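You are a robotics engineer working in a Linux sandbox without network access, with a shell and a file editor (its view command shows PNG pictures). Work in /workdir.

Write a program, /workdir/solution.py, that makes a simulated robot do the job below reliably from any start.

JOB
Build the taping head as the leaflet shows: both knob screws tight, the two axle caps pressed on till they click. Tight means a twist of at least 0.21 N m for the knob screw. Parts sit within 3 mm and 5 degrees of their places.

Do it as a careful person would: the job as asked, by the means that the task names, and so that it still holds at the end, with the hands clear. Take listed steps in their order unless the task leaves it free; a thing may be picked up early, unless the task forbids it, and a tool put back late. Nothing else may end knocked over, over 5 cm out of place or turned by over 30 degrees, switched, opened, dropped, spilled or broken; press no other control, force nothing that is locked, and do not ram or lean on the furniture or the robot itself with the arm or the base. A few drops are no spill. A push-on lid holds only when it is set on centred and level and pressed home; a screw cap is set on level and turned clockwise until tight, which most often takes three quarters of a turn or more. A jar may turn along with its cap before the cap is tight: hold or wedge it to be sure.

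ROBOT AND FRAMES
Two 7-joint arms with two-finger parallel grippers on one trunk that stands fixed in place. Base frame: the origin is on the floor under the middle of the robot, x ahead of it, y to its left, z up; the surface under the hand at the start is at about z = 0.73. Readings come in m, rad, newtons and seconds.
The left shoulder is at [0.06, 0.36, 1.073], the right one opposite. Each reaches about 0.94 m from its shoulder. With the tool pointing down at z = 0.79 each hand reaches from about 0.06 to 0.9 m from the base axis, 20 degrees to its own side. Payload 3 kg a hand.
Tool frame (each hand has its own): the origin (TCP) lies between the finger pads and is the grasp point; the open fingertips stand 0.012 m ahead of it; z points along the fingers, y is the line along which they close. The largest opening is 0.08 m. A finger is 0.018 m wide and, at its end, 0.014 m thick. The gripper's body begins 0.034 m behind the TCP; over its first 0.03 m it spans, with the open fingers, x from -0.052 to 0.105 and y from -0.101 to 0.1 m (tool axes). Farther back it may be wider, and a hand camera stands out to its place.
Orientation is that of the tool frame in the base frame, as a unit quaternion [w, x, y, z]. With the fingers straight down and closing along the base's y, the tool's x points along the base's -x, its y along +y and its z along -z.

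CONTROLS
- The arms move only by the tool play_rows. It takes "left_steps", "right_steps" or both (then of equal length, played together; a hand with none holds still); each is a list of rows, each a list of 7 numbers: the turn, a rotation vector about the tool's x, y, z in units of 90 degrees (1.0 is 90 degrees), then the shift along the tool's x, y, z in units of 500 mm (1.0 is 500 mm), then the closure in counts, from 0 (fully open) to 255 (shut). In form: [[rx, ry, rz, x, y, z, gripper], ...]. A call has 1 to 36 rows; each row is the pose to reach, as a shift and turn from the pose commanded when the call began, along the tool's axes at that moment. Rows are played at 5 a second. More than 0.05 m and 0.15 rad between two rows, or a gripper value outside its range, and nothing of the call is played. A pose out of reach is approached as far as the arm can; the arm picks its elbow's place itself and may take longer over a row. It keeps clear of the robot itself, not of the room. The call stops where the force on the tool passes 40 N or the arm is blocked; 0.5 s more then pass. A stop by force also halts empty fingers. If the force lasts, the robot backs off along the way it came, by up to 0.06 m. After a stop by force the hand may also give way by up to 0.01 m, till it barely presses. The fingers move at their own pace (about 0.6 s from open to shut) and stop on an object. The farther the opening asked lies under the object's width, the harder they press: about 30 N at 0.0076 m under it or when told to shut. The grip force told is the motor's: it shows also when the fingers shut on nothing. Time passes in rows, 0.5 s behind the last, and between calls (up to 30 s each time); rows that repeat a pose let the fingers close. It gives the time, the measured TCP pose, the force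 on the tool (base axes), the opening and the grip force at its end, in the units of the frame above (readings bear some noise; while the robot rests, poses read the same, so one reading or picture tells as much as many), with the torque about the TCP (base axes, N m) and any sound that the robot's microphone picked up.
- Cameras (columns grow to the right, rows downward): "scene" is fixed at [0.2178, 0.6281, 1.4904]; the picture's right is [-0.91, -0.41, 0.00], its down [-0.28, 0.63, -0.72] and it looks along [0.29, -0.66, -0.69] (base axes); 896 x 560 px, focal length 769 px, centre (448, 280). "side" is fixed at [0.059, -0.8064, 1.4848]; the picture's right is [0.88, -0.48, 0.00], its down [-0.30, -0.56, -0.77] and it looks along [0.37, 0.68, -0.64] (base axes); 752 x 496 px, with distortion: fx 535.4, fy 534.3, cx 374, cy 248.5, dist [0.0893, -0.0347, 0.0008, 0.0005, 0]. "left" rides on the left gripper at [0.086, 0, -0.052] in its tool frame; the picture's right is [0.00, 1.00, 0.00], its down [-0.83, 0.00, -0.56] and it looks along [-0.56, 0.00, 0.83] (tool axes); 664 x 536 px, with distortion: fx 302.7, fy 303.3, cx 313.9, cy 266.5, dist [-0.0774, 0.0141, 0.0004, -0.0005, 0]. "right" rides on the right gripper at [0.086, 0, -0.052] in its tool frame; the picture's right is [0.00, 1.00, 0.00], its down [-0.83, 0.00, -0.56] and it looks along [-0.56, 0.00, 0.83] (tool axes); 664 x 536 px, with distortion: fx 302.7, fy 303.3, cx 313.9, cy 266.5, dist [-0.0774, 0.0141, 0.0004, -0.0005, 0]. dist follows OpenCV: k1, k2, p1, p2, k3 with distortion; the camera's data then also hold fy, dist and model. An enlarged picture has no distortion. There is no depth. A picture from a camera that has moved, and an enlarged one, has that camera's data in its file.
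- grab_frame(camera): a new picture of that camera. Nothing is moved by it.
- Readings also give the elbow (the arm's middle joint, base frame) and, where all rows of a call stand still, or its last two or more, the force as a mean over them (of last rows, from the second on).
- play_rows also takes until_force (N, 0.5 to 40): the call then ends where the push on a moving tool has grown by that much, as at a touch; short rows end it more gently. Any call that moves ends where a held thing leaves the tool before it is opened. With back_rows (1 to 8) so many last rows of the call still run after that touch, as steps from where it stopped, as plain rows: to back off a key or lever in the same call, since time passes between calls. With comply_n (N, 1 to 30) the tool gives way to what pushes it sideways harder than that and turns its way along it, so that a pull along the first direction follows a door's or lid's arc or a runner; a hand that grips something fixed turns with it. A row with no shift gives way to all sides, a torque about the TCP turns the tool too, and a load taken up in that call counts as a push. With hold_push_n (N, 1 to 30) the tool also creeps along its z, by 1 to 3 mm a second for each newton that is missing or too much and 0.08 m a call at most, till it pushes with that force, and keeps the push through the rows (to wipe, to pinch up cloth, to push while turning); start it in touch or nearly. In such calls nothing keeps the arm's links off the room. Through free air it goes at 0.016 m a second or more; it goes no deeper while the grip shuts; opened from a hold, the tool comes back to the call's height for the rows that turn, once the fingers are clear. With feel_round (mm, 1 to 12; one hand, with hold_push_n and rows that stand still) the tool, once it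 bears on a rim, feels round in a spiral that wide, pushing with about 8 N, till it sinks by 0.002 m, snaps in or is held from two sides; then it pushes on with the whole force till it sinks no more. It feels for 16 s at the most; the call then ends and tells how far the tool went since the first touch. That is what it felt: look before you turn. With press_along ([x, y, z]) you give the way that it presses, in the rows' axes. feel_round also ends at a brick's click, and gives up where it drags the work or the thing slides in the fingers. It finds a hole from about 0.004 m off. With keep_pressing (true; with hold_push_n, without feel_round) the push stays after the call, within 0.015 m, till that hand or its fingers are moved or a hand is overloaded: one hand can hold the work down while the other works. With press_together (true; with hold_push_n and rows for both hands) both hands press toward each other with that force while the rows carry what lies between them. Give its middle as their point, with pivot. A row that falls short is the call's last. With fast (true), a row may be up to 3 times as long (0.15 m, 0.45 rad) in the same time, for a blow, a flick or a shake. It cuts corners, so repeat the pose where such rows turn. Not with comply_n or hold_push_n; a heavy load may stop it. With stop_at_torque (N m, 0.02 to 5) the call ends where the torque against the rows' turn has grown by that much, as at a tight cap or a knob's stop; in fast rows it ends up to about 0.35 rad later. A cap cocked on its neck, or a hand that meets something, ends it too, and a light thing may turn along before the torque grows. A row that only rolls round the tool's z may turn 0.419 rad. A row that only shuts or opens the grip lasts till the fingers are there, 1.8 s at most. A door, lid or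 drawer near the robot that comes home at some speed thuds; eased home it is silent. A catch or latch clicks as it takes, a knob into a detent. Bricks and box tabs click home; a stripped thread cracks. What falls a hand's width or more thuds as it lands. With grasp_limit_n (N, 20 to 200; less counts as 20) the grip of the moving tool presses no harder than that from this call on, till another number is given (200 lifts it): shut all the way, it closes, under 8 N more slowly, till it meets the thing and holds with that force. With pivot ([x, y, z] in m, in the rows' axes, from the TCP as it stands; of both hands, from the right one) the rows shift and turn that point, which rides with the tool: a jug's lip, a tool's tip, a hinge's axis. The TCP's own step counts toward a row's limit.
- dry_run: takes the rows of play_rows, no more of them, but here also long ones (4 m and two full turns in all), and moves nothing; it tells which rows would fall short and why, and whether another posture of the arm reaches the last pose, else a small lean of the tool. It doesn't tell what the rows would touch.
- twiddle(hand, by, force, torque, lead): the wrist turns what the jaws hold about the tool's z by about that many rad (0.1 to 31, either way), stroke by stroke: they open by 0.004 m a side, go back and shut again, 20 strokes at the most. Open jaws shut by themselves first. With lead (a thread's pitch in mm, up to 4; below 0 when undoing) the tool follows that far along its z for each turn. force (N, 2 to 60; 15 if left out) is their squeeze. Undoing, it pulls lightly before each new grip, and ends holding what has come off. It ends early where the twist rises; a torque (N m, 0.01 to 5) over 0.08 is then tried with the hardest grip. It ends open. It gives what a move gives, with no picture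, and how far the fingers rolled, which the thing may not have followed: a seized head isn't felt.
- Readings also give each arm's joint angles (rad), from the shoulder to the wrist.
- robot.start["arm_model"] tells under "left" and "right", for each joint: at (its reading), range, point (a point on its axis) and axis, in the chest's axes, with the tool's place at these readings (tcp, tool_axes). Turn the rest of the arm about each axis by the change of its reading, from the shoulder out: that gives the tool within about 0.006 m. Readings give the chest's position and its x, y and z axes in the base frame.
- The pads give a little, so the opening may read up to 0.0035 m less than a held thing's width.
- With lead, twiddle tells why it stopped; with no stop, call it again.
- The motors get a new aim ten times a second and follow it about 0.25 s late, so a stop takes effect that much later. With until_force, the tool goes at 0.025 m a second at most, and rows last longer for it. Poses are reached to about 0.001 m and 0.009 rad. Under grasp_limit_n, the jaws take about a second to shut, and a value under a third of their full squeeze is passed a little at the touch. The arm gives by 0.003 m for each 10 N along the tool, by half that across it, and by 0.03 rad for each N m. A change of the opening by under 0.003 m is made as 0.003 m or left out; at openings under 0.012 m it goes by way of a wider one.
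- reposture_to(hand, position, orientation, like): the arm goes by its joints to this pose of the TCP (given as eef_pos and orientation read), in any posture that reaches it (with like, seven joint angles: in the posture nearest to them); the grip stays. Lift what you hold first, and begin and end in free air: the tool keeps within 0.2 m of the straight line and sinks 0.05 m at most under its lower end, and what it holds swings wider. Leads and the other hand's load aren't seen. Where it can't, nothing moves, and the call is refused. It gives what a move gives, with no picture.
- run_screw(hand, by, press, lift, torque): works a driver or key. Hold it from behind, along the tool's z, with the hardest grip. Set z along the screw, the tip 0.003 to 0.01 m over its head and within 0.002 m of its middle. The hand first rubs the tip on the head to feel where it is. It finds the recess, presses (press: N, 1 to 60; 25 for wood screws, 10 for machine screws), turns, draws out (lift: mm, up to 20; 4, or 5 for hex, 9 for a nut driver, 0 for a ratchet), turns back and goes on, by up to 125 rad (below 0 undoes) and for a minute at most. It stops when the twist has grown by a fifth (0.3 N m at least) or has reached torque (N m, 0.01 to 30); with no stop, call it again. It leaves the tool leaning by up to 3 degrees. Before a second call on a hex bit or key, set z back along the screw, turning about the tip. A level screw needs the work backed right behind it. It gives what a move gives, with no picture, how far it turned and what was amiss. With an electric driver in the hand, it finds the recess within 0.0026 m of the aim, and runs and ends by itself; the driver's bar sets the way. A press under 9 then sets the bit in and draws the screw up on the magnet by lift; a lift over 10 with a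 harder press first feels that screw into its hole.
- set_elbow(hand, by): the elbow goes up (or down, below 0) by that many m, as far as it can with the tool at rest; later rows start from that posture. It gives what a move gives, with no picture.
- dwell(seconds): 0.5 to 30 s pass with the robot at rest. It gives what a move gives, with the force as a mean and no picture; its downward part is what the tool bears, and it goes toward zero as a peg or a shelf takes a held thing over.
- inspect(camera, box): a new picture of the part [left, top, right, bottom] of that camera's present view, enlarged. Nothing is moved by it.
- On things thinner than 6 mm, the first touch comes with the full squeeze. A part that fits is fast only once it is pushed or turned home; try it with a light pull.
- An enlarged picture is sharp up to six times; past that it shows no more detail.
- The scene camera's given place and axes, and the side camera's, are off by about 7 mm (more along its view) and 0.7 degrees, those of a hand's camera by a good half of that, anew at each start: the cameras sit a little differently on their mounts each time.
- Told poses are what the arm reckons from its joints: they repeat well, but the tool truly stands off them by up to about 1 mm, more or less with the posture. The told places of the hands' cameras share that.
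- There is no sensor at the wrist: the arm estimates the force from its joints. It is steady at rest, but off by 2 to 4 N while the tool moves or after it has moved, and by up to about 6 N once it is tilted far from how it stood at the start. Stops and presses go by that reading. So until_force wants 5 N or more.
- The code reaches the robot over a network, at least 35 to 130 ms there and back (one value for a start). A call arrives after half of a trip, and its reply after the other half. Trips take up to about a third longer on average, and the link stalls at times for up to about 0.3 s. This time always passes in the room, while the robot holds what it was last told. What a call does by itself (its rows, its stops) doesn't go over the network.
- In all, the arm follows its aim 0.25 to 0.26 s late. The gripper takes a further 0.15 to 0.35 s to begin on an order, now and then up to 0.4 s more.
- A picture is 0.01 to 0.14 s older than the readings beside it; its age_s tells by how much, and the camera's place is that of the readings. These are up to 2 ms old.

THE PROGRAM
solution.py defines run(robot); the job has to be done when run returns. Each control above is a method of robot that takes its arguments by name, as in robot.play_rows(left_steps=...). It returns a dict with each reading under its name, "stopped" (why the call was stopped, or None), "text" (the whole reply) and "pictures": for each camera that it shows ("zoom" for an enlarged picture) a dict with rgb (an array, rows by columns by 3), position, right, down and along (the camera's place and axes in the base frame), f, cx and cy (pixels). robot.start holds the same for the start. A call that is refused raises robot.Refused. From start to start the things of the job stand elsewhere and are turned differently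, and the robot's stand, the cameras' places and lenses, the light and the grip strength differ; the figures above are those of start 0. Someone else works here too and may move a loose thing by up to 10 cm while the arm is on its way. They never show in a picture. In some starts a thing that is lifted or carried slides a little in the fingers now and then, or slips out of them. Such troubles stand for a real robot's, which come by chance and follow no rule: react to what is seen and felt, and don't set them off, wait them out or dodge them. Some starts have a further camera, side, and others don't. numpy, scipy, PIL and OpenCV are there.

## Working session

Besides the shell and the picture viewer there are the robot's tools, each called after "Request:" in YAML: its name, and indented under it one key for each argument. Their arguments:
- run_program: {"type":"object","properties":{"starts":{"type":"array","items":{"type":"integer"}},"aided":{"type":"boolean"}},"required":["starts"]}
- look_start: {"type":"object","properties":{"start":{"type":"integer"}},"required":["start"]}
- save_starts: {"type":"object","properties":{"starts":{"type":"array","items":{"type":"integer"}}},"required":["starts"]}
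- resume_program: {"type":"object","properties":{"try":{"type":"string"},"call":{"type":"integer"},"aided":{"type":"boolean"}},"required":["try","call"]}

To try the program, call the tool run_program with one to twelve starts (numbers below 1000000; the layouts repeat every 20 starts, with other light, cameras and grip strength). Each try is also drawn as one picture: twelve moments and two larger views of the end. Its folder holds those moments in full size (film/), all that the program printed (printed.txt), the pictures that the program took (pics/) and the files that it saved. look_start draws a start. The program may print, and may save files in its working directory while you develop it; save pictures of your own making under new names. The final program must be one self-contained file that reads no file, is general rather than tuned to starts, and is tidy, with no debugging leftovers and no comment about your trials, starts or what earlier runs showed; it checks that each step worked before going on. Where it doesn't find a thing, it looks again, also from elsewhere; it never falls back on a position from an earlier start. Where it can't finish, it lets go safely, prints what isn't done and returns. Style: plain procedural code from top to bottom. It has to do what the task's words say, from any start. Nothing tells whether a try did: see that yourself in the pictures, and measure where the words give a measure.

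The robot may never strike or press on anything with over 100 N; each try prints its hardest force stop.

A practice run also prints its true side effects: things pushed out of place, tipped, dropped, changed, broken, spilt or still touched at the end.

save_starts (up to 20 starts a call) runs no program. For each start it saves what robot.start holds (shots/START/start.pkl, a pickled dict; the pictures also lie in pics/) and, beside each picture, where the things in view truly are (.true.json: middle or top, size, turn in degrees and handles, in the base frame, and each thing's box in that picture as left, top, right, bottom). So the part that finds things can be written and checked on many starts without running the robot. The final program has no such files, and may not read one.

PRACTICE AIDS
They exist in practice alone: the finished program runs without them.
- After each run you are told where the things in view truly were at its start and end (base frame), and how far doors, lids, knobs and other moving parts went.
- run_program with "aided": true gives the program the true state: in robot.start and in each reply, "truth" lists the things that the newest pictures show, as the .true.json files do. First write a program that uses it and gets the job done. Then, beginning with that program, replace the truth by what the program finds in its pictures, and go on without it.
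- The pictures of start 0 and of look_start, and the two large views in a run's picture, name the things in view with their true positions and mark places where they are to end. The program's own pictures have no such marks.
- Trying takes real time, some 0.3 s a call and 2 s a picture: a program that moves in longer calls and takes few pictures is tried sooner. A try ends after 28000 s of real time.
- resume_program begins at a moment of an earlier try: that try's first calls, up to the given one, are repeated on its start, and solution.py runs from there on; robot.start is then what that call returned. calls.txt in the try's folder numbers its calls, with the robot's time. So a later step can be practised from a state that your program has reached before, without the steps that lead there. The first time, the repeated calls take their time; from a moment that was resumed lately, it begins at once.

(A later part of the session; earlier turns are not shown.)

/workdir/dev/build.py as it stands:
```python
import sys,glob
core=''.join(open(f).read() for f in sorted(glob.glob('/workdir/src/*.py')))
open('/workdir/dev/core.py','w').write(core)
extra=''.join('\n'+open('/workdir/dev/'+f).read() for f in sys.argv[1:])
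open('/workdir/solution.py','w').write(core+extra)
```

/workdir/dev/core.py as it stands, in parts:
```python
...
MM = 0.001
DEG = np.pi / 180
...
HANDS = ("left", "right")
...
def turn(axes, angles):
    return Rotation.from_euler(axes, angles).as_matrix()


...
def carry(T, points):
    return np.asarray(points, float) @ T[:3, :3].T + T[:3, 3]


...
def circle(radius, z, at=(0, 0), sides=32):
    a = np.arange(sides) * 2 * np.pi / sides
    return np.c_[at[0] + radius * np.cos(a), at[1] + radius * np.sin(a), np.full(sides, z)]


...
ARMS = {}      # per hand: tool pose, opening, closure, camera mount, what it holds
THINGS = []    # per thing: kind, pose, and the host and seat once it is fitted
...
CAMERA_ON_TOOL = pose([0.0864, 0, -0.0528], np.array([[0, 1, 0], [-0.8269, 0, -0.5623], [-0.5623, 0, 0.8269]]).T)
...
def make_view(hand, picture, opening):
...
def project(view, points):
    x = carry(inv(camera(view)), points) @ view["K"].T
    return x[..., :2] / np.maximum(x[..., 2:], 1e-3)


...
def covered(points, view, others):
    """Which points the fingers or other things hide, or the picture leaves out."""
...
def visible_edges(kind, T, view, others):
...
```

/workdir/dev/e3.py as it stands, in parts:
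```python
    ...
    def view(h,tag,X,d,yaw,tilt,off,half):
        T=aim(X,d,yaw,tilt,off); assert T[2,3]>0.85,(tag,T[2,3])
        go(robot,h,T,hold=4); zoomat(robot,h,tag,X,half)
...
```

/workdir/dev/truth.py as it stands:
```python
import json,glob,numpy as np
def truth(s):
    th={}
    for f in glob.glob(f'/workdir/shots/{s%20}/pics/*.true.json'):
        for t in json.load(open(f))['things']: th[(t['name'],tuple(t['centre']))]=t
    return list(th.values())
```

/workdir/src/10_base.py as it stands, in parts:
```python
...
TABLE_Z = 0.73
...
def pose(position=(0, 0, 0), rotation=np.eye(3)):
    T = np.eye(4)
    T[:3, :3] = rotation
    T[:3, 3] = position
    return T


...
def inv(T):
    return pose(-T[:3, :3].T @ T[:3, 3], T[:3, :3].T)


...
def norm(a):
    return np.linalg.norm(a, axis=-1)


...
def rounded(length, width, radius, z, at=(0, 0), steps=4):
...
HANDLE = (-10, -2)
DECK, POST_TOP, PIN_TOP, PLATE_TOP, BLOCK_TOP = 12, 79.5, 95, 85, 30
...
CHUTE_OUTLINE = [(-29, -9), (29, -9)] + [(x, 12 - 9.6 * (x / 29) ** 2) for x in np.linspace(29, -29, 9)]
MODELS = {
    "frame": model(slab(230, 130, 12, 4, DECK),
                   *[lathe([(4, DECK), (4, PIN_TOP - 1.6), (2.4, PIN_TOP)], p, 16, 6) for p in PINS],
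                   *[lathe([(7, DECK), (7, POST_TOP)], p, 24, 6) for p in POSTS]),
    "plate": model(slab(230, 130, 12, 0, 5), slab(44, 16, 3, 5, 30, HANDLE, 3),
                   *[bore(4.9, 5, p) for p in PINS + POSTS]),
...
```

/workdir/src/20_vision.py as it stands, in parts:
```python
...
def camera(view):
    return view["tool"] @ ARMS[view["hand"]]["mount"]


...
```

View /workdir/dev/v.png

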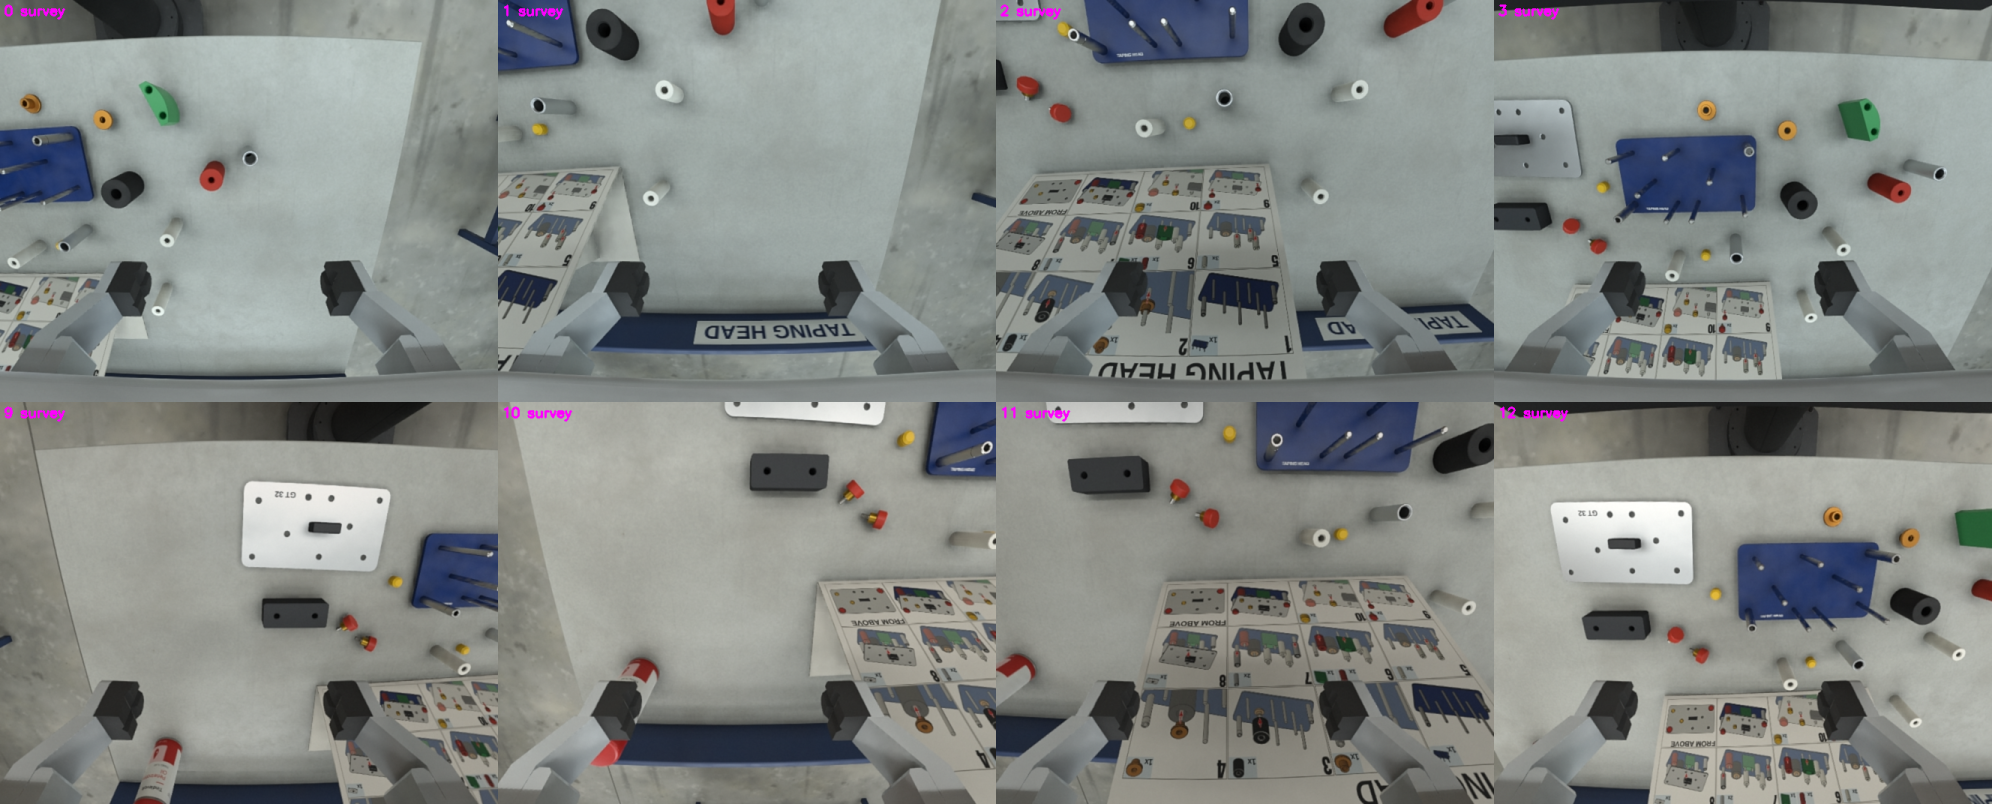

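View /workdir/start0/pics/000_scene.png

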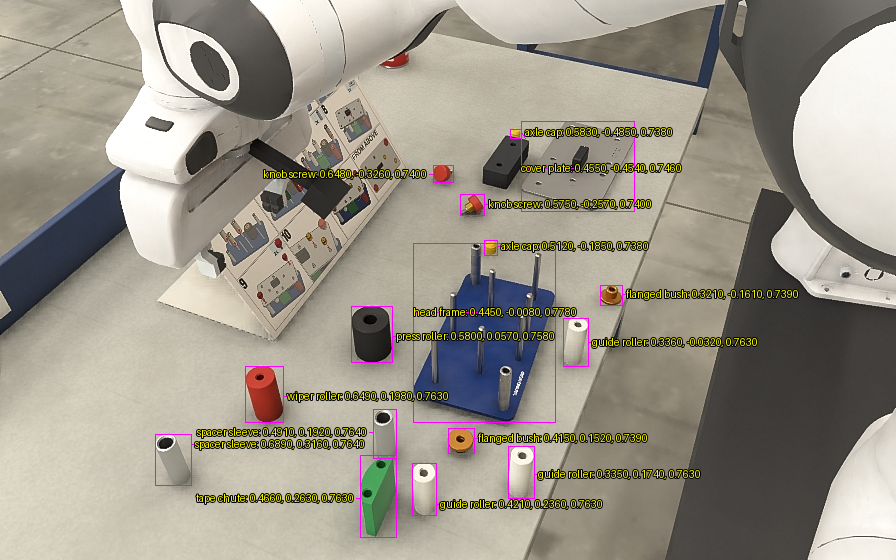

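Request:
run_program:
  starts: [25,26,27,28,29,30,31,32]
  aided: true

```text
start 25: the program ran to its end; ended at 73 s after 45 calls; force stops 0; side effects: none; picture: runs/010_start25/film.png
truly, at the start (base frame, m): head frame middle [0.56, -0.11, 0.778], turned 87.0 degrees; spacer sleeve middle [0.567, 0.215, 0.764], turned -45.0 degrees; spacer sleeve middle [0.472, 0.141, 0.764], turned 78.0 degrees; guide roller middle [0.399, -0.222, 0.763], turned -106.0 degrees; guide roller middle [0.415, -0.133, 0.763], turned -122.0 degrees; guide roller middle [0.548, 0.075, 0.763], turned 122.0 degrees; wiper roller middle [0.543, 0.135, 0.763], turned -56.0 degrees; press roller middle [0.643, 0.054, 0.758], turned 76.0 degrees; flanged bush middle [0.44, 0.249, 0.739], turned -101.0 degrees; flanged bush middle [0.459, 0.076, 0.739], turned -57.0 degrees; tape chute middle [0.539, 0.315, 0.763], turned 135.0 degrees; cover plate middle [0.457, -0.408, 0.746], turned -102.0 degrees; knob screw middle [0.701, -0.243, 0.74], turned 12.0 degrees; knob screw middle [0.706, -0.438, 0.74], turned 77.0 degrees; axle cap middle [0.608, -0.272, 0.738], turned 174.0 degrees; axle cap middle [0.669, -0.475, 0.738], turned 69.0 degrees
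truly, at the end (base frame, m): head frame middle [0.56, -0.11, 0.778], turned 87.0 degrees; spacer sleeve middle [0.567, 0.215, 0.764], turned -45.0 degrees; spacer sleeve middle [0.472, 0.141, 0.764], turned 78.0 degrees; guide roller middle [0.399, -0.222, 0.763], turned -106.0 degrees; guide roller middle [0.415, -0.133, 0.763], turned -122.0 degrees; guide roller middle [0.548, 0.075, 0.763], turned 122.0 degrees; wiper roller middle [0.543, 0.135, 0.763], turned -56.0 degrees; press roller middle [0.643, 0.054, 0.758], turned 76.0 degrees; flanged bush middle [0.44, 0.249, 0.739], turned -101.0 degrees; flanged bush middle [0.459, 0.076, 0.739], turned -57.0 degrees; tape chute middle [0.539, 0.315, 0.763], turned 135.0 degrees; cover plate middle [0.457, -0.408, 0.746], turned -102.0 degrees; knob screw middle [0.701, -0.243, 0.74], turned 12.0 degrees; knob screw middle [0.706, -0.438, 0.74], turned 77.0 degrees; axle cap middle [0.608, -0.272, 0.738], turned 174.0 degrees; axle cap middle [0.669, -0.475, 0.738], turned 69.0 degrees

start 26: the program ran to its end; ended at 71 s after 45 calls; force stops 0; side effects: none; picture: runs/010_start26/film.png
truly, at the start (base frame, m): head frame middle [0.408, -0.049, 0.778], turned -90.0 degrees; spacer sleeve middle [0.565, -0.075, 0.764], turned -133.0 degrees; spacer sleeve middle [0.426, 0.397, 0.764], turned -134.0 degrees; guide roller middle [0.509, 0.227, 0.763], turned -2.0 degrees; guide roller middle [0.551, 0.212, 0.763], turned -93.0 degrees; guide roller middle [0.258, -0.03, 0.763], turned 103.0 degrees; wiper roller middle [0.402, 0.127, 0.763], turned 178.0 degrees; press roller middle [0.292, -0.095, 0.758], turned 174.0 degrees; flanged bush middle [0.46, 0.108, 0.739],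 turned 127.0 degrees; flanged bush middle [0.356, 0.239, 0.739], turned -128.0 degrees; tape chute middle [0.32, 0.127, 0.763], turned -147.0 degrees; cover plate middle [0.287, -0.312, 0.746], turned -90.0 degrees; knob screw middle [0.469, -0.443, 0.74], turned 26.0 degrees; knob screw middle [0.439, -0.191, 0.74], turned -165.0 degrees; axle cap middle [0.224, -0.167, 0.738], turned -47.0 degrees; axle cap middle [0.557, 0.0, 0.738], turned 114.0 degrees
truly, at the end (base frame, m): head frame middle [0.408, -0.049, 0.778], turned -90.0 degrees; spacer sleeve middle [0.565, -0.075, 0.764], turned -133.0 degrees; spacer sleeve middle [0.426, 0.397, 0.764], turned -134.0 degrees; guide roller middle [0.509, 0.227, 0.763], turned -2.0 degrees; guide roller middle [0.551, 0.212, 0.763], turned -93.0 degrees; guide roller middle [0.258, -0.03, 0.763], turned 103.0 degrees; wiper roller middle [0.402, 0.127, 0.763], turned 178.0 degrees; press roller middle [0.292, -0.095, 0.758], turned 174.0 degrees; flanged bush middle [0.46, 0.108, 0.739], turned 127.0 degrees; flanged bush middle [0.356, 0.239, 0.739], turned -128.0 degrees; tape chute middle [0.32, 0.127, 0.763], turned -147.0 degrees; cover plate middle [0.287, -0.312, 0.746], turned -90.0 degrees; knob screw middle [0.469, -0.443, 0.74], turned 26.0 degrees; knob screw middle [0.439, -0.191, 0.74], turned -165.0 degrees; axle cap middle [0.224, -0.167, 0.738], turned -47.0 degrees; axle cap middle [0.557, 0.0, 0.738], turned 114.0 degrees

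start 27: the program ran to its end; ended at 74 s after 45 calls; force stops 0; side effects: none; picture: runs/010_start27/film.png
truly, at the start (base frame, m): head frame middle [0.489, -0.042, 0.778], turned -18.0 degrees; spacer sleeve middle [0.29, 0.155, 0.764], turned 88.0 degrees; spacer sleeve middle [0.503, 0.257, 0.764], turned -4.0 degrees; guide roller middle [0.359, 0.378, 0.763], turned 115.0 degrees; guide roller middle [0.428, 0.204, 0.763], turned 111.0 degrees; guide roller middle [0.342, 0.195, 0.763], turned 99.0 degrees; wiper roller middle [0.573, 0.281, 0.763], turned 48.0 degrees; press roller middle [0.557, 0.115, 0.758], turned 25.0 degrees; flanged bush middle [0.321, -0.072, 0.739], turned -65.0 degrees; flanged bush middle [0.333, 0.144, 0.739], turned -88.0 degrees; tape chute middle [0.403, 0.129, 0.763], turned 129.0 degrees; cover plate middle [0.383, -0.408, 0.746], turned 104.0 degrees; knob screw middle [0.593, -0.286, 0.74], turned 136.0 degrees; knob screw middle [0.591, -0.381, 0.74], turned -160.0 degrees; axle cap middle [0.584, -0.203, 0.738], turned -63.0 degrees; axle cap middle [0.323, -0.177, 0.738], turned 113.0 degrees
truly, at the end (base frame, m): head frame middle [0.489, -0.042, 0.778], turned -18.0 degrees; spacer sleeve middle [0.29, 0.155, 0.764], turned 88.0 degrees; spacer sleeve middle [0.503, 0.257, 0.764], turned -4.0 degrees; guide roller middle [0.359, 0.378, 0.763], turned 115.0 degrees; guide roller middle [0.428, 0.204, 0.763], turned 111.0 degrees; guide roller middle [0.342, 0.195, 0.763], turned 99.0 degrees; wiper roller middle [0.573, 0.281, 0.763], turned 48.0 degrees; press roller middle [0.557, 0.115, 0.758], turned 25.0 degrees; flanged bush middle [0.321, -0.072, 0.739], turned -65.0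 degrees; flanged bush middle [0.333, 0.144, 0.739], turned -88.0 degrees; tape chute middle [0.403, 0.129, 0.763], turned 129.0 degrees; cover plate middle [0.383, -0.408, 0.746], turned 104.0 degrees; knob screw middle [0.593, -0.286, 0.74], turned 136.0 degrees; knob screw middle [0.591, -0.381, 0.74], turned -160.0 degrees; axle cap middle [0.584, -0.203, 0.738], turned -63.0 degrees; axle cap middle [0.323, -0.177, 0.738], turned 113.0 degrees
short right [ 0.3  -0.64  1.04] None [-0.326, -0.607, -0.524, 2.667, -0.332, 1.044, -0.592]

start 28: the program ran to its end; ended at 72 s after 45 calls; force stops 0; side effects: none; picture: runs/010_start28/film.png
truly, at the start (base frame, m): head frame middle [0.382, -0.18, 0.778], turned -87.0 degrees; spacer sleeve middle [0.466, 0.079, 0.764], turned -73.0 degrees; spacer sleeve middle [0.516, 0.026, 0.764], turned -171.0 degrees; guide roller middle [0.51, -0.26, 0.763], turned 22.0 degrees; guide roller middle [0.598, 0.15, 0.763], turned -156.0 degrees; guide roller middle [0.529, -0.159, 0.763], turned -42.0 degrees; wiper roller middle [0.32, 0.221, 0.763], turned 1.0 degrees; press roller middle [0.306, 0.037, 0.758], turned 2.0 degrees; flanged bush middle [0.435, 0.014, 0.739], turned 37.0 degrees; flanged bush middle [0.241, 0.115, 0.739], turned -81.0 degrees; tape chute middle [0.269, -0.037, 0.763], turned 79.0 degrees; cover plate middle [0.307, -0.54, 0.746], turned 94.0 degrees; knob screw middle [0.423, -0.471, 0.74], turned -13.0 degrees; knob screw middle [0.555, -0.474, 0.74], turned -76.0 degrees; axle cap middle [0.522, -0.404, 0.738], turned 39.0 degrees; axle cap middle [0.277, -0.219, 0.738], turned 115.0 degrees
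truly, at the end (base frame, m): head frame middle [0.382, -0.18, 0.778], turned -87.0 degrees; spacer sleeve middle [0.466, 0.079, 0.764], turned -73.0 degrees; spacer sleeve middle [0.516, 0.026, 0.764], turned -171.0 degrees; guide roller middle [0.51, -0.26, 0.763], turned 22.0 degrees; guide roller middle [0.598, 0.15, 0.763], turned -156.0 degrees; guide roller middle [0.529, -0.159, 0.763], turned -42.0 degrees; wiper roller middle [0.32, 0.221, 0.763], turned 1.0 degrees; press roller middle [0.306, 0.037, 0.758], turned 2.0 degrees; flanged bush middle [0.435, 0.014, 0.739], turned 37.0 degrees; flanged bush middle [0.241, 0.115, 0.739], turned -81.0 degrees; tape chute middle [0.269, -0.037, 0.763], turned 79.0 degrees; cover plate middle [0.307, -0.54, 0.746], turned 94.0 degrees; knob screw middle [0.423, -0.471, 0.74], turned -13.0 degrees; knob screw middle [0.555, -0.474, 0.74], turned -76.0 degrees; axle cap middle [0.522, -0.404, 0.738], turned 39.0 degrees; axle cap middle [0.277, -0.219, 0.738], turned 115.0 degrees

start 29: the program ran to its end; ended at 70 s after 45 calls; force stops 0; side effects: none; picture: runs/010_start29/film.png
truly, at the start (base frame, m): head frame middle [0.577, -0.087, 0.778], turned -81.0 degrees; spacer sleeve middle [0.601, 0.127, 0.764], turned 52.0 degrees; spacer sleeve middle [0.339, 0.028, 0.764], turned -180.0 degrees; guide roller middle [0.329, 0.173, 0.763], turned -75.0 degrees; guide roller middle [0.461, 0.033, 0.763], turned 83.0 degrees; guide roller middle [0.512, 0.186, 0.763], turned -81.0 degrees; wiper roller middle [0.5, 0.099, 0.763], turned 162.0 degrees; press roller middle [0.381, 0.29, 0.758], turned 44.0 degrees; flanged bush middle [0.403, -0.049, 0.739], turned -73.0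 degrees; flanged bush middle [0.384, 0.144, 0.739], turned -104.0 degrees; tape chute middle [0.389, -0.152, 0.763], turned 90.0 degrees; cover plate middle [0.419, -0.411, 0.746], turned -107.0 degrees; knob screw middle [0.602, -0.256, 0.74], turned 107.0 degrees; knob screw middle [0.6, -0.519, 0.74], turned -16.0 degrees; axle cap middle [0.372, -0.23, 0.738], turned -45.0 degrees; axle cap middle [0.648, -0.361, 0.738], turned -118.0 degrees
truly, at the end (base frame, m): head frame middle [0.577, -0.087, 0.778], turned -81.0 degrees; spacer sleeve middle [0.601, 0.127, 0.764], turned 52.0 degrees; spacer sleeve middle [0.339, 0.028, 0.764], turned -180.0 degrees; guide roller middle [0.329, 0.173, 0.763], turned -75.0 degrees; guide roller middle [0.461, 0.033, 0.763], turned 83.0 degrees; guide roller middle [0.512, 0.186, 0.763], turned -81.0 degrees; wiper roller middle [0.5, 0.099, 0.763], turned 162.0 degrees; press roller middle [0.381, 0.29, 0.758], turned 44.0 degrees; flanged bush middle [0.403, -0.049, 0.739], turned -73.0 degrees; flanged bush middle [0.384, 0.144, 0.739], turned -104.0 degrees; tape chute middle [0.389, -0.152, 0.763], turned 90.0 degrees; cover plate middle [0.419, -0.411, 0.746], turned -107.0 degrees; knob screw middle [0.602, -0.256, 0.74], turned 107.0 degrees; knob screw middle [0.6, -0.519, 0.74], turned -16.0 degrees; axle cap middle [0.372, -0.23, 0.738], turned -45.0 degrees; axle cap middle [0.648, -0.361, 0.738], turned -118.0 degrees

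start 30: the program ran to its end; ended at 72 s after 45 calls; force stops 0; side effects: none; picture: runs/010_start30/film.png
truly, at the start (base frame, m): head frame middle [0.423, -0.146, 0.778], turned -85.0 degrees; spacer sleeve middle [0.378, 0.161, 0.764], turned 172.0 degrees; spacer sleeve middle [0.514, 0.076, 0.764], turned 46.0 degrees; guide roller middle [0.44, 0.031, 0.763], turned 13.0 degrees; guide roller middle [0.577, -0.003, 0.763], turned 96.0 degrees; guide roller middle [0.316, 0.173, 0.763], turned 40.0 degrees; wiper roller middle [0.372, 0.027, 0.763], turned -32.0 degrees; press roller middle [0.47, 0.158, 0.758], turned 115.0 degrees; flanged bush middle [0.279, -0.158, 0.739], turned -160.0 degrees; flanged bush middle [0.312, 0.014, 0.739], turned -56.0 degrees; tape chute middle [0.496, 0.239, 0.763], turned -143.0 degrees; cover plate middle [0.346, -0.42, 0.746], turned -90.0 degrees; knob screw middle [0.551, -0.212, 0.74], turned -158.0 degrees; knob screw middle [0.488, -0.337, 0.74], turned 124.0 degrees; axle cap middle [0.615, -0.441, 0.738], turned -12.0 degrees; axle cap middle [0.603, -0.381, 0.738], turned -36.0 degrees
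truly, at the end (base frame, m): head frame middle [0.423, -0.146, 0.778], turned -85.0 degrees; spacer sleeve middle [0.378, 0.161, 0.764], turned 172.0 degrees; spacer sleeve middle [0.514, 0.076, 0.764], turned 46.0 degrees; guide roller middle [0.44, 0.031, 0.763], turned 13.0 degrees; guide roller middle [0.577, -0.003, 0.763], turned 96.0 degrees; guide roller middle [0.316, 0.173, 0.763], turned 40.0 degrees; wiper roller middle [0.372, 0.027, 0.763], turned -32.0 degrees; press roller middle [0.47, 0.158, 0.758], turned 115.0 degrees; flanged bush middle [0.279, -0.158, 0.739], turned -160.0 degrees; flanged bush middle [0.312, 0.014, 0.739], turned -56.0 degrees; tape chute middle [0.496, 0.239, 0.763], turned -143.0 degrees; cover plate middle [0.346, -0.42, 0.746], turned -90.0 degrees; knob screw middle [0.551, -0.212, 0.74], turned -158.0 degrees; knob screw middle [0.488, -0.337, 0.74], turned 124.0 degrees; axle cap middle [0.615, -0.441, 0.738], turned -12.0 degrees; axle cap middle [0.603, -0.381, 0.738], turned -36.0 degrees
short left [0.3  0.64 1.04] None [-0.984, -0.527, 0.12, 2.669, 0.072, 0.997, -0.923]

start 31: the program ran to its end; ended at 70 s after 45 calls; force stops 0; side effects: none; picture: runs/010_start31/film.png
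truly, at the start (base frame, m): head frame middle [0.503, -0.069, 0.778], turned 90.0 degrees; spacer sleeve middle [0.639, 0.373, 0.764], turned -95.0 degrees; spacer sleeve middle [0.674, 0.198, 0.764], turned 110.0 degrees; guide roller middle [0.596, 0.14, 0.763], turned 13.0 degrees; guide roller middle [0.423, 0.263, 0.763], turned -63.0 degrees; guide roller middle [0.697, 0.252, 0.763], turned 146.0 degrees; wiper roller middle [0.654, -0.026, 0.763], turned -62.0 degrees; press roller middle [0.407, 0.318, 0.758], turned 179.0 degrees; flanged bush middle [0.383, -0.019, 0.739], turned 6.0 degrees; flanged bush middle [0.474, 0.093, 0.739], turned -76.0 degrees; tape chute middle [0.378, 0.047, 0.763], turned -40.0 degrees; cover plate middle [0.411, -0.367, 0.746], turned -95.0 degrees; knob screw middle [0.641, -0.146, 0.74], turned -13.0 degrees; knob screw middle [0.414, -0.126, 0.74], turned 5.0 degrees; axle cap middle [0.66, -0.303, 0.738], turned 40.0 degrees; axle cap middle [0.673, -0.438, 0.738], turned -34.0 degrees
truly, at the end (base frame, m): head frame middle [0.503, -0.069, 0.778], turned 90.0 degrees; spacer sleeve middle [0.639, 0.373, 0.764], turned -95.0 degrees; spacer sleeve middle [0.674, 0.198, 0.764], turned 110.0 degrees; guide roller middle [0.596, 0.14, 0.763], turned 13.0 degrees; guide roller middle [0.423, 0.263, 0.763], turned -63.0 degrees; guide roller middle [0.697, 0.252, 0.763], turned 146.0 degrees; wiper roller middle [0.654, -0.026, 0.763], turned -62.0 degrees; press roller middle [0.407, 0.318, 0.758], turned 179.0 degrees; flanged bush middle [0.383, -0.019, 0.739], turned 6.0 degrees; flanged bush middle [0.474, 0.093, 0.739], turned -76.0 degrees; tape chute middle [0.378, 0.047, 0.763], turned -40.0 degrees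; cover plate middle [0.411, -0.367, 0.746], turned -95.0 degrees; knob screw middle [0.641, -0.146, 0.74], turned -13.0 degrees; knob screw middle [0.414, -0.126, 0.74], turned 5.0 degrees; axle cap middle [0.66, -0.303, 0.738], turned 40.0 degrees; axle cap middle [0.673, -0.438, 0.738], turned -34.0 degrees
short left [0.3  0.64 1.04] None [-1.213, -0.546, 0.344, 2.662, 0.202, 1.009, -1.033]

start 32: the program ran to its end; ended at 71 s after 45 calls; force stops 0; side effects: none; picture: runs/010_start32/film.png
truly, at the start (base frame, m): head frame middle [0.528, -0.037, 0.778], turned -89.0 degrees; spacer sleeve middle [0.393, 0.146, 0.764], turned 116.0 degrees; spacer sleeve middle [0.502, 0.215, 0.764], turned 82.0 degrees; guide roller middle [0.394, -0.003, 0.763], turned 79.0 degrees; guide roller middle [0.673, -0.055, 0.763], turned -41.0 degrees; guide roller middle [0.459, 0.377, 0.763], turned 107.0 degrees; wiper roller middle [0.426, 0.047, 0.763], turned -89.0 degrees; press roller middle [0.619, 0.251, 0.758], turned 103.0 degrees; flanged bush middle [0.783, 0.254, 0.739], turned -178.0 degrees; flanged bush middle [0.432, 0.214, 0.739], turned -90.0 degrees; tape chute middle [0.553, 0.169, 0.763], turned 2.0 degrees; cover plate middle [0.509, -0.305, 0.746], turned -90.0 degrees; knob screw middle [0.664, -0.171, 0.74], turned -69.0 degrees; knob screw middle [0.654, -0.406, 0.74], turned 39.0 degrees; axle cap middle [0.391, -0.206, 0.738], turned 57.0 degrees; axle cap middle [0.407, -0.16, 0.738], turned 34.0 degrees
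truly, at the end (base frame, m): head frame middle [0.528, -0.037, 0.778], turned -89.0 degrees; spacer sleeve middle [0.393, 0.146, 0.764], turned 116.0 degrees; spacer sleeve middle [0.502, 0.215, 0.764], turned 82.0 degrees; guide roller middle [0.394, -0.003, 0.763], turned 79.0 degrees; guide roller middle [0.673, -0.055, 0.763], turned -41.0 degrees; guide roller middle [0.459, 0.377, 0.763], turned 107.0 degrees; wiper roller middle [0.426, 0.047, 0.763], turned -89.0 degrees; press roller middle [0.619, 0.251, 0.758], turned 103.0 degrees; flanged bush middle [0.783, 0.254, 0.739], turned -178.0 degrees; flanged bush middle [0.432, 0.214, 0.739], turned -90.0 degrees; tape chute middle [0.553, 0.169, 0.763], turned 2.0 degrees; cover plate middle [0.509, -0.305, 0.746], turned -90.0 degrees; knob screw middle [0.664, -0.171, 0.74], turned -69.0 degrees; knob screw middle [0.654, -0.406, 0.74], turned 39.0 degrees; axle cap middle [0.391, -0.206, 0.738], turned 57.0 degrees; axle cap middle [0.407, -0.16, 0.738], turned 34.0 degrees
```

```bash
cd /workdir; cat dev/reach.py; python dev/reach.py
```

```text
import sys; sys.path.insert(0,'dev')
from truth import *
SH={'L':np.array([.06,.36]),'R':np.array([.06,-.36])}
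DEST={'guide roller':[(-88,42),(-12,44),(-56,-6)],'press roller':[(44,10)],'flanged bush':[(44,10)],'tape chute':[(-2,-46)],'wiper roller':[(92,-38)],'spacer sleeve':[(-98,-48),(98,48)],'knob screw':[(-98,-48),(98,48)],'axle cap':[(44,10),(92,-38)],'cover plate':[(-10,-2)]}
for s in range(20):
    th=truth(s); f=[t for t in th if t['name']=='head frame'][0]; a=np.radians(f['yaw']); R=np.array([[np.cos(a),-np.sin(a)],[np.sin(a),np.cos(a)]])
    out=[]
    for t in th:
        if t is f: continue
        d={h:np.linalg.norm(t['centre'][:2]-SH[h]) for h in SH}
        ds=[{h:np.linalg.norm(f['centre'][:2]+R@p/1000-SH[h]) for h in SH} for p in np.array(DEST[t['name']])]
        ok=[any(.31<d[h]<.78 and .31<e[h]<.78 for h in SH) for e in ds]
        if not all(ok): out.append(f"{t['name'].split()[0]}({d['L']:.2f},{d['R']:.2f}){''.join('+' if o else '-' for o in ok)}")
    print(s,' '.join(out))
0 
1 
2 cover(0.80,0.25)-
3 spacer(0.73,0.95)+- spacer(0.69,0.86)+- axle(0.96,0.78)--
4 
5 
6 
7 guide(0.30,0.80)---
8 wiper(0.29,0.64)- cover(0.93,0.31)- axle(0.89,0.46)+-
9 
10 cover(0.83,0.29)-
11 
12 
13 
14 
15 press(0.31,0.84)-
16 
17 cover(0.85,0.28)-
18 
19 
```

```bash
cd /workdir; cat > dev/show2.py <<'E'
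import pickle,cv2,numpy as np,sys,glob
starts=sys.argv[1].split(','); idx=[int(i) for i in sys.argv[2].split(',')]; cols=int(sys.argv[3]); sc=float(sys.argv[4])
ims=[]
for s in starts:
    L=pickle.load(open(sorted(glob.glob(f'runs/*_start{s}/log.pkl'))[-1],'rb'))
    for i in idx:
        im=cv2.resize(L[i]['rgb'][:,:,::-1],(664,536)).copy(); cv2.putText(im,f"{s}:{i} {L[i].get('tag','')}",(5,20),0,0.6,(255,0,255),2); ims.append(im)
while len(ims)%cols: ims.append(np.zeros_like(ims[0]))
o=np.vstack([np.hstack(ims[i:i+cols]) for i in range(0,len(ims),cols)])
cv2.imwrite('dev/v.png',cv2.resize(o,None,fx=sc,fy=sc,interpolation=cv2.INTER_AREA))
E
python dev/show2.py 22,23,24,25,26,27,28,29,30,31,32 3,9 6 0.5
```

```text
(no output)
```

View /workdir/dev/v.png

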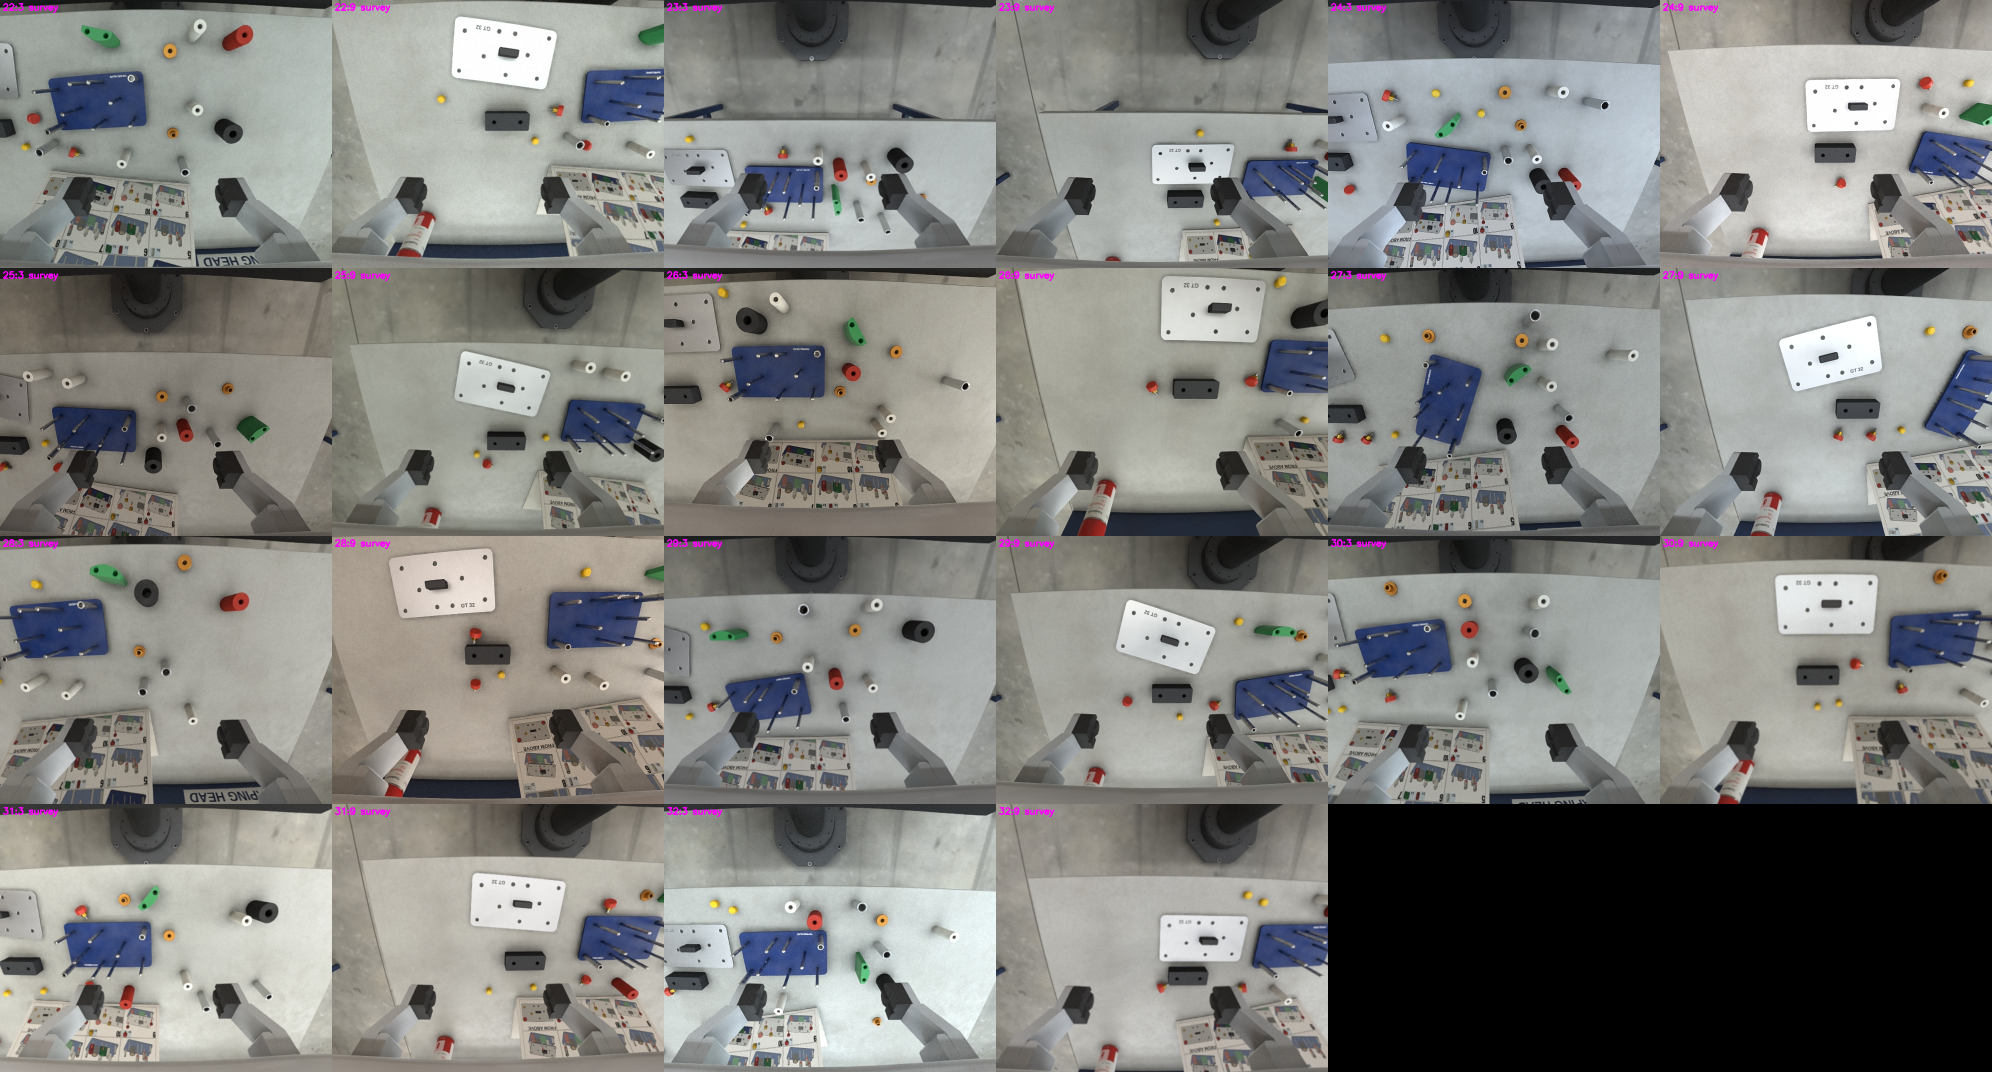

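```bash
cd /workdir; cat > dev/h.py <<'E'
import sys,glob,pickle,time; sys.path.insert(0,'/workdir/dev')
import core; from core import *
from truth import truth
np.set_printoptions(precision=3,suppress=True,linewidth=170)
KIND={'head frame':'frame','spacer sleeve':'sleeve','guide roller':'guide','wiper roller':'wiper','press roller':'press','flanged bush':'bush','tape chute':'chute','cover plate':'plate','knob screw':'screw','axle cap':'cap'}
def load(s,run=None):
    L=pickle.load(open(sorted(glob.glob(f'/workdir/runs/{run or "0[01][09]"}_start{s}/log.pkl'))[-1],'rb'))
    ARMS.clear(); THINGS.clear()
    for h in HANDS: ARMS[h]={'mount':CAMERA_ON_TOOL,'held':None}
    return [dict(make_view(p['hand'],p,p['gap']),tag=p['tag']) for p in L]
def overlay(view,things,scale=1):
    im=np.clip(view['image'][:,:,::-1],0,255).astype(np.uint8); im=cv2.resize(im,None,fx=scale,fy=scale,interpolation=cv2.INTER_CUBIC)
    for t in things:
        e=visible_edges(t['kind'],t['T'],view,[o for o in things if o is not t])
        for u,v in project(view,carry(t['T'],e[:,:3])): cv2.circle(im,(int(((u+.5)*scale-.5)*16),int(((v+.5)*scale-.5)*16)),12,(255,0,255),-1,cv2.LINE_AA,4)
    return im
def sheet(ims,cols,name='/workdir/dev/v.png',sc=1):
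    ims=list(ims)
    while len(ims)%cols: ims.append(np.zeros_like(ims[0]))
    o=np.vstack([np.hstack(ims[i:i+cols]) for i in range(0,len(ims),cols)])
    cv2.imwrite(name,cv2.resize(o,None,fx=sc,fy=sc,interpolation=cv2.INTER_AREA))
E
python dev/build.py e5.py; cat > dev/t1.py <<'E'
from h import *
res={}
for s in range(21,33):
    V=[v for v in load(s) if v['tag']=='survey']
    for v in V:
        im=v['image']; top=im[:340:4,::4].reshape(-1,3); l=top.sum(1); lo,hi=np.percentile(l,[50,80]); tab=np.median(top[(l>=lo)&(l<=hi)],0)
        for t in truth(s):
            k=KIND[t['name']]; c=np.array(t['centre']); c[2]=0.73
            pts={'frame':[(0,0,12),(30,-20,12),(-30,20,12)],'wiper':[(11,0,66),(-11,0,66),(0,11,66),(0,-11,66)],'press':[(16,0,57),(-16,0,57),(0,16,57)],'chute':[(0,0,66)],'cap':[(0,0,14)],'guide':[(9,0,66),(-9,0,66),(0,9,66),(0,-9,66)],
                 'bush':[(10,0,18 if t['tilt'] else 5),(-10,0,18 if t['tilt'] else 5),(0,10,18 if t['tilt'] else 5)],'plate':[(50,-20,5)],'screw':[(0,0,20)],'sleeve':[(0,0,64)]}[k]
            P=c+np.array(pts)@turn('z',t['yaw']*DEG).T*MM
            if covered(P,v,[]).any(): continue
            uv=project(v,P).round().astype(int); res.setdefault(k,[]).append(np.median(im[uv[:,1],uv[:,0]],0)/tab)
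for k,r in res.items():
    r=np.array(r); hsv=cv2.cvtColor(r[None].astype(np.float32),cv2.COLOR_RGB2HSV)[0]; hsv[:,0]=(hsv[:,0]+30)%360-30
    print(k,len(r),np.median(r,0),'H',np.percentile(hsv[:,0],[15,50,85]),'S',np.percentile(hsv[:,1],[15,50,85]),'V',np.percentile(hsv[:,2],[15,50,85]))
E
cd dev; python t1.py
```

```text
sleeve 104 [0.203 0.207 0.21 ] H [ 58.623 209.586 232.421] S [0.015 0.049 0.088] V [0.139 0.21  0.758]
guide 135 [1.195 1.194 1.185] H [ 16.184  30.398 228.061] S [0.008 0.019 0.031] V [1.005 1.201 1.346]
wiper 43 [1.027 0.365 0.316] H [3.743 4.133 4.846] S [0.658 0.687 0.709] V [0.965 1.027 1.066]
press 39 [0.342 0.339 0.353] H [228.228 243.741 259.963] S [0.028 0.039 0.048] V [0.334 0.353 0.396]
bush 90 [1.044 0.743 0.378] H [29.759 32.019 34.169] S [0.581 0.662 0.697] V [0.825 1.044 1.233]
chute 37 [0.462 0.934 0.605] H [138.134 138.842 140.453] S [0.469 0.508 0.547] V [0.905 0.934 0.961]
cap 100 [1.283 1.063 0.375] H [44.04  45.087 46.53 ] S [0.555 0.717 0.775] V [1.043 1.283 1.389]
screw 101 [0.978 0.449 0.325] H [ 4.249 12.281 39.169] S [0.562 0.691 0.766] V [0.739 0.978 1.146]
frame 53 [0.32  0.394 0.678] H [226.074 226.921 227.818] S [0.469 0.52  0.572] V [0.656 0.678 0.728]
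plate 29 [1.291 1.3   1.347] H [224.643 234.407 251.759] S [0.034 0.039 0.06 ] V [1.168 1.347 1.457]
```

```bash
cd /workdir; cat > src/25_find.py <<'E'


# ------------------------------------------------------------ finding things

HUES = {"red": (4, 12), "orange": (32, 8), "yellow": (46, 6), "green": (139, 25), "blue": (227, 20)}
CELL = 2 * MM
TABLE_AREA = np.array([[0.10, -0.85], [1.15, 0.75]])

# The ways each kind can rest: its tilt, and the colour and outline of the patch
# that marks it from above, and the turn after which it looks the same again.
RESTS = {
    "frame": [(0, "blue", rounded(230, 130, 12, DECK), 360)],
    "easel": [(60, "print", rounded(60, 412, 1, 7, (-43, 0)), 360)],
    "block": [(0, "dark", rounded(108, 44, 4, BLOCK_TOP), 180)],
    "plate": [(0, "dark", rounded(44, 16, 3, 30, HANDLE), 360)],
    "press": [(0, "dark", circle(24, 57), 0)],
    "wiper": [(0, "red", circle(17, 66), 0)],
    "chute": [(0, "green", np.c_[CHUTE_OUTLINE, np.full(11, 66)], 360)],
    "sleeve": [(0, "dark", circle(7.5, 67), 0)],
    "guide": [(0, "dark", circle(4.5, 65), 0)],
    "bush": [(0, "orange", circle(15, 5), 0), (180, "orange", circle(15, 18), 0)],
    "screw": [(65.5, "red", rounded(22, 27, 8, 16, (8, 0)), 360)],
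    "cap": [(0, "yellow", circle(9, 12), 0)],
}


def resting(kind, tilt, position, yaw):
    """Pose of a thing that rests on the table with this tilt."""
    shape, R = MODELS[kind], turn("y", tilt * DEG)
    shift = -R[:, 2] * shape["middle"][2]
    shift[2] = -(shape["edges"][:, :3] @ R[2]).min() if tilt else 0
    return pose([*position[:2], TABLE_Z], turn("z", yaw)) @ pose(shift, R)


def colour_map(view, colour):
    """How much each pixel has the colour, judged against the table's grey."""
    if "hsv" not in view:
        pixels = view["image"][:340:4, ::4].reshape(-1, 3)
        order = np.argsort(pixels.sum(1))
        grey = np.median(pixels[order[len(order) // 2:len(order) * 4 // 5]], axis=0)
        view["hsv"] = cv2.split(cv2.cvtColor(view["image"] / np.maximum(grey, 1), cv2.COLOR_RGB2HSV))
    hue, saturation, value = view["hsv"]
    vivid = np.clip((saturation - 0.25) / 0.2, 0, 1)
    if colour == "dark":
        return np.clip((0.72 - value) / 0.27, 0, 1) * (1 - vivid)
    if colour == "print":
        lines = cv2.morphologyEx(value, cv2.MORPH_BLACKHAT, np.ones((7, 7), np.uint8)) > 0.06
        return np.minimum(3 * cv2.blur(lines.astype(np.float32), (9, 9)), 1) * (1 - vivid)
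    centre, width = HUES[colour]
    return vivid * np.exp(-(((hue - centre + 180) % 360 - 180) / width) ** 4)


def plan_view(views, colour, height, area, others):
    """Map of a colour on a level plane, as the mean over the views that see each cell."""
    size = tuple(int(n) for n in (area[1] - area[0]) / CELL)
    x, y = np.meshgrid(*(np.linspace(a, b, n // 3) for a, b, n in zip(*area, size)))
    grid = np.c_[x.ravel(), y.ravel(), np.full(x.size, height)]
    plane = np.array([[CELL, 0, area[0, 0]], [0, CELL, area[0, 1]], [0, 0, height], [0, 0, 1]])
    total = weights = np.zeros(size[::-1], np.float32)
    for view in views:
        seen = ~covered(grid, view, others) / norm(grid - camera(view)[:3, 3]) ** 2
        weight = cv2.resize(seen.reshape(x.shape).astype(np.float32), size)
        warp = view["K"] @ inv(camera(view))[:3] @ plane
        total = total + weight * cv2.warpPerspective(colour_map(view, colour), warp, size,
                                                     flags=cv2.INTER_LINEAR | cv2.WARP_INVERSE_MAP)
        weights = weights + weight
    return total / np.maximum(weights, 3)


def template(outline, yaw):
    """Weights that reward a colour inside an outline and punish it just outside."""
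    corners = (outline * MM @ turn("z", yaw).T)[:, :2] / CELL
    rim = int(np.clip(np.abs(corners).max() / 8, 3, 12))
    half = int(np.abs(corners).max()) + rim + 2
    inside = cv2.fillConvexPoly(np.zeros((2 * half + 1,) * 2, np.uint8), np.int32((corners + half) * 16), 1, shift=4)
    around = cv2.dilate(inside, cv2.getStructuringElement(cv2.MORPH_ELLIPSE, (2 * rim + 1,) * 2)) - inside
    return np.float32(inside / inside.sum() - around / around.sum())


def guesses(kind, rest, views, area, others, count):
    """The places where the patch of a resting thing shows best: (match, poses to try)."""
    tilt, colour, outline, period = rest
    plan = plan_view(views, colour, TABLE_Z + outline[0, 2] * MM, area, others)
    step = 5 if np.ptp(outline[:, :2]) > 100 else 15
    yaws = np.arange(0, max(period, 1), step) * DEG
    best, which = np.zeros_like(plan), np.zeros(plan.shape, int)
    for k, yaw in enumerate(yaws):
        match = cv2.filter2D(plan, -1, template(outline, yaw), borderType=cv2.BORDER_CONSTANT)
        best, which = np.maximum(best, match), np.where(match > best, k, which)
    for _ in range(count):
        _, match, _, cell = cv2.minMaxLoc(best)
        if match < 0.12:
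            return
        yield match, area[0] + CELL * np.array(cell), yaws[which[cell[::-1]]]
        cv2.circle(best, cell, int(np.abs(outline[:, :2]).max() * MM / CELL) + 4, 0, -1)
E
python dev/build.py e5.py; cat > dev/t2.py <<'E'
from h import *
for s in sys.argv[1].split(','):
    s=int(s); V=[v for v in load(s) if v['tag']=='survey']; print('start',s)
    for k,rests in RESTS.items():
        if k=='easel': continue
        tr=[t for t in truth(s) if KIND[t['name']]==k]; out=[]; t0=time.time()
        for rest in rests:
            for m,p,yaw in guesses(k,rest,V,TABLE_AREA,[],6):
                d=min([norm(p-t['centre'][:2]) for t in tr] or [0]); out.append(f"{m:.2f}{'*%d'%(d*1000) if d<0.025 else ''}")
        print('  ',k,' '.join(out),f'({time.time()-t0:.1f}s)')
E
cd dev; python t2.py 21,23,25
```

```text
start 21
   frame 0.80*1 0.52 0.42 0.29 0.29 0.23 (1.9s)
   block 0.55*0 0.53*0 0.43*0 0.41*0 0.37*0 0.32*0 (1.0s)
   plate 0.70*4 0.50 0.43 0.43 0.42 0.42 (0.8s)
   press 0.47*4 0.39 0.30 0.30 0.29 0.29 (0.5s)
   wiper 0.59*6 0.53 0.26 0.25 0.14 0.14 (0.7s)
   chute 0.54*2 0.20 (1.0s)
   sleeve 0.67*3 0.55 0.51*3 0.47 0.44 0.43 (0.5s)
   guide 0.78 0.66 0.65 0.57 0.57 0.57 (0.5s)
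   bush 0.69*1 0.56*4 0.25 0.19 0.17 0.15 0.72*3 0.57*1 0.28 0.27 0.19 0.14 (1.3s)
   screw 0.60*5 0.51*3 0.43 0.42 0.36 0.29 (1.0s)
   cap 0.62*3 0.48*3 (0.7s)
start 23
   frame 0.84*2 0.26 0.25 (1.6s)
   block 0.45*0 0.40*0 0.38*0 0.25*0 0.25*0 0.23*0 (0.9s)
   plate 0.52 0.52*3 0.41 0.40 0.40 0.39 (0.8s)
   press 0.58*3 0.29 0.29 0.27 0.25 0.24 (0.4s)
   wiper 0.65*2 0.53 0.47 0.16 0.15 0.14 (0.6s)
   chute 0.58*4 0.25 0.22 0.18 0.14 0.13 (0.9s)
   sleeve 0.77 0.59*5 0.54*4 0.50 0.45 0.39 (0.5s)
   guide 0.75 0.74 0.53 0.52 0.51 0.49 (0.5s)
   bush 0.72*5 0.54*3 0.12 0.70*5 0.47*9 (1.3s)
   screw 0.68*2 0.57*2 0.47 0.40 0.38 0.35 (1.0s)
   cap 0.73*2 0.61*3 0.23 0.16 0.14 (0.6s)
start 25
   frame 0.84*4 0.26 0.25 0.25 0.21 0.16 (1.5s)
   block 0.63*0 0.40*0 0.37*0 0.35*0 0.34*0 0.32*0 (0.9s)
   plate 0.50*2 0.44 0.41 0.41 0.41 0.40 (0.8s)
   press 0.61*3 0.36 0.28 0.26 0.26 0.26 (0.4s)
   wiper 0.63*5 0.43 0.36 0.30 0.24 0.24 (0.6s)
   chute 0.62*5 0.17 0.16 0.14 0.12 (0.9s)
   sleeve 0.65*4 0.63*5 0.48 0.46 0.42 0.40 (0.4s)
   guide 0.67 0.66 0.65 0.63 0.61 0.59 (0.4s)
   bush 0.84*6 0.48*2 0.30 0.81*4 0.46*8 0.23 0.15 (1.3s)
   screw 0.72*1 0.70*15 0.44 0.38 0.35 0.33 (1.0s)
   cap 0.65*1 0.56*2 (0.6s)
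```

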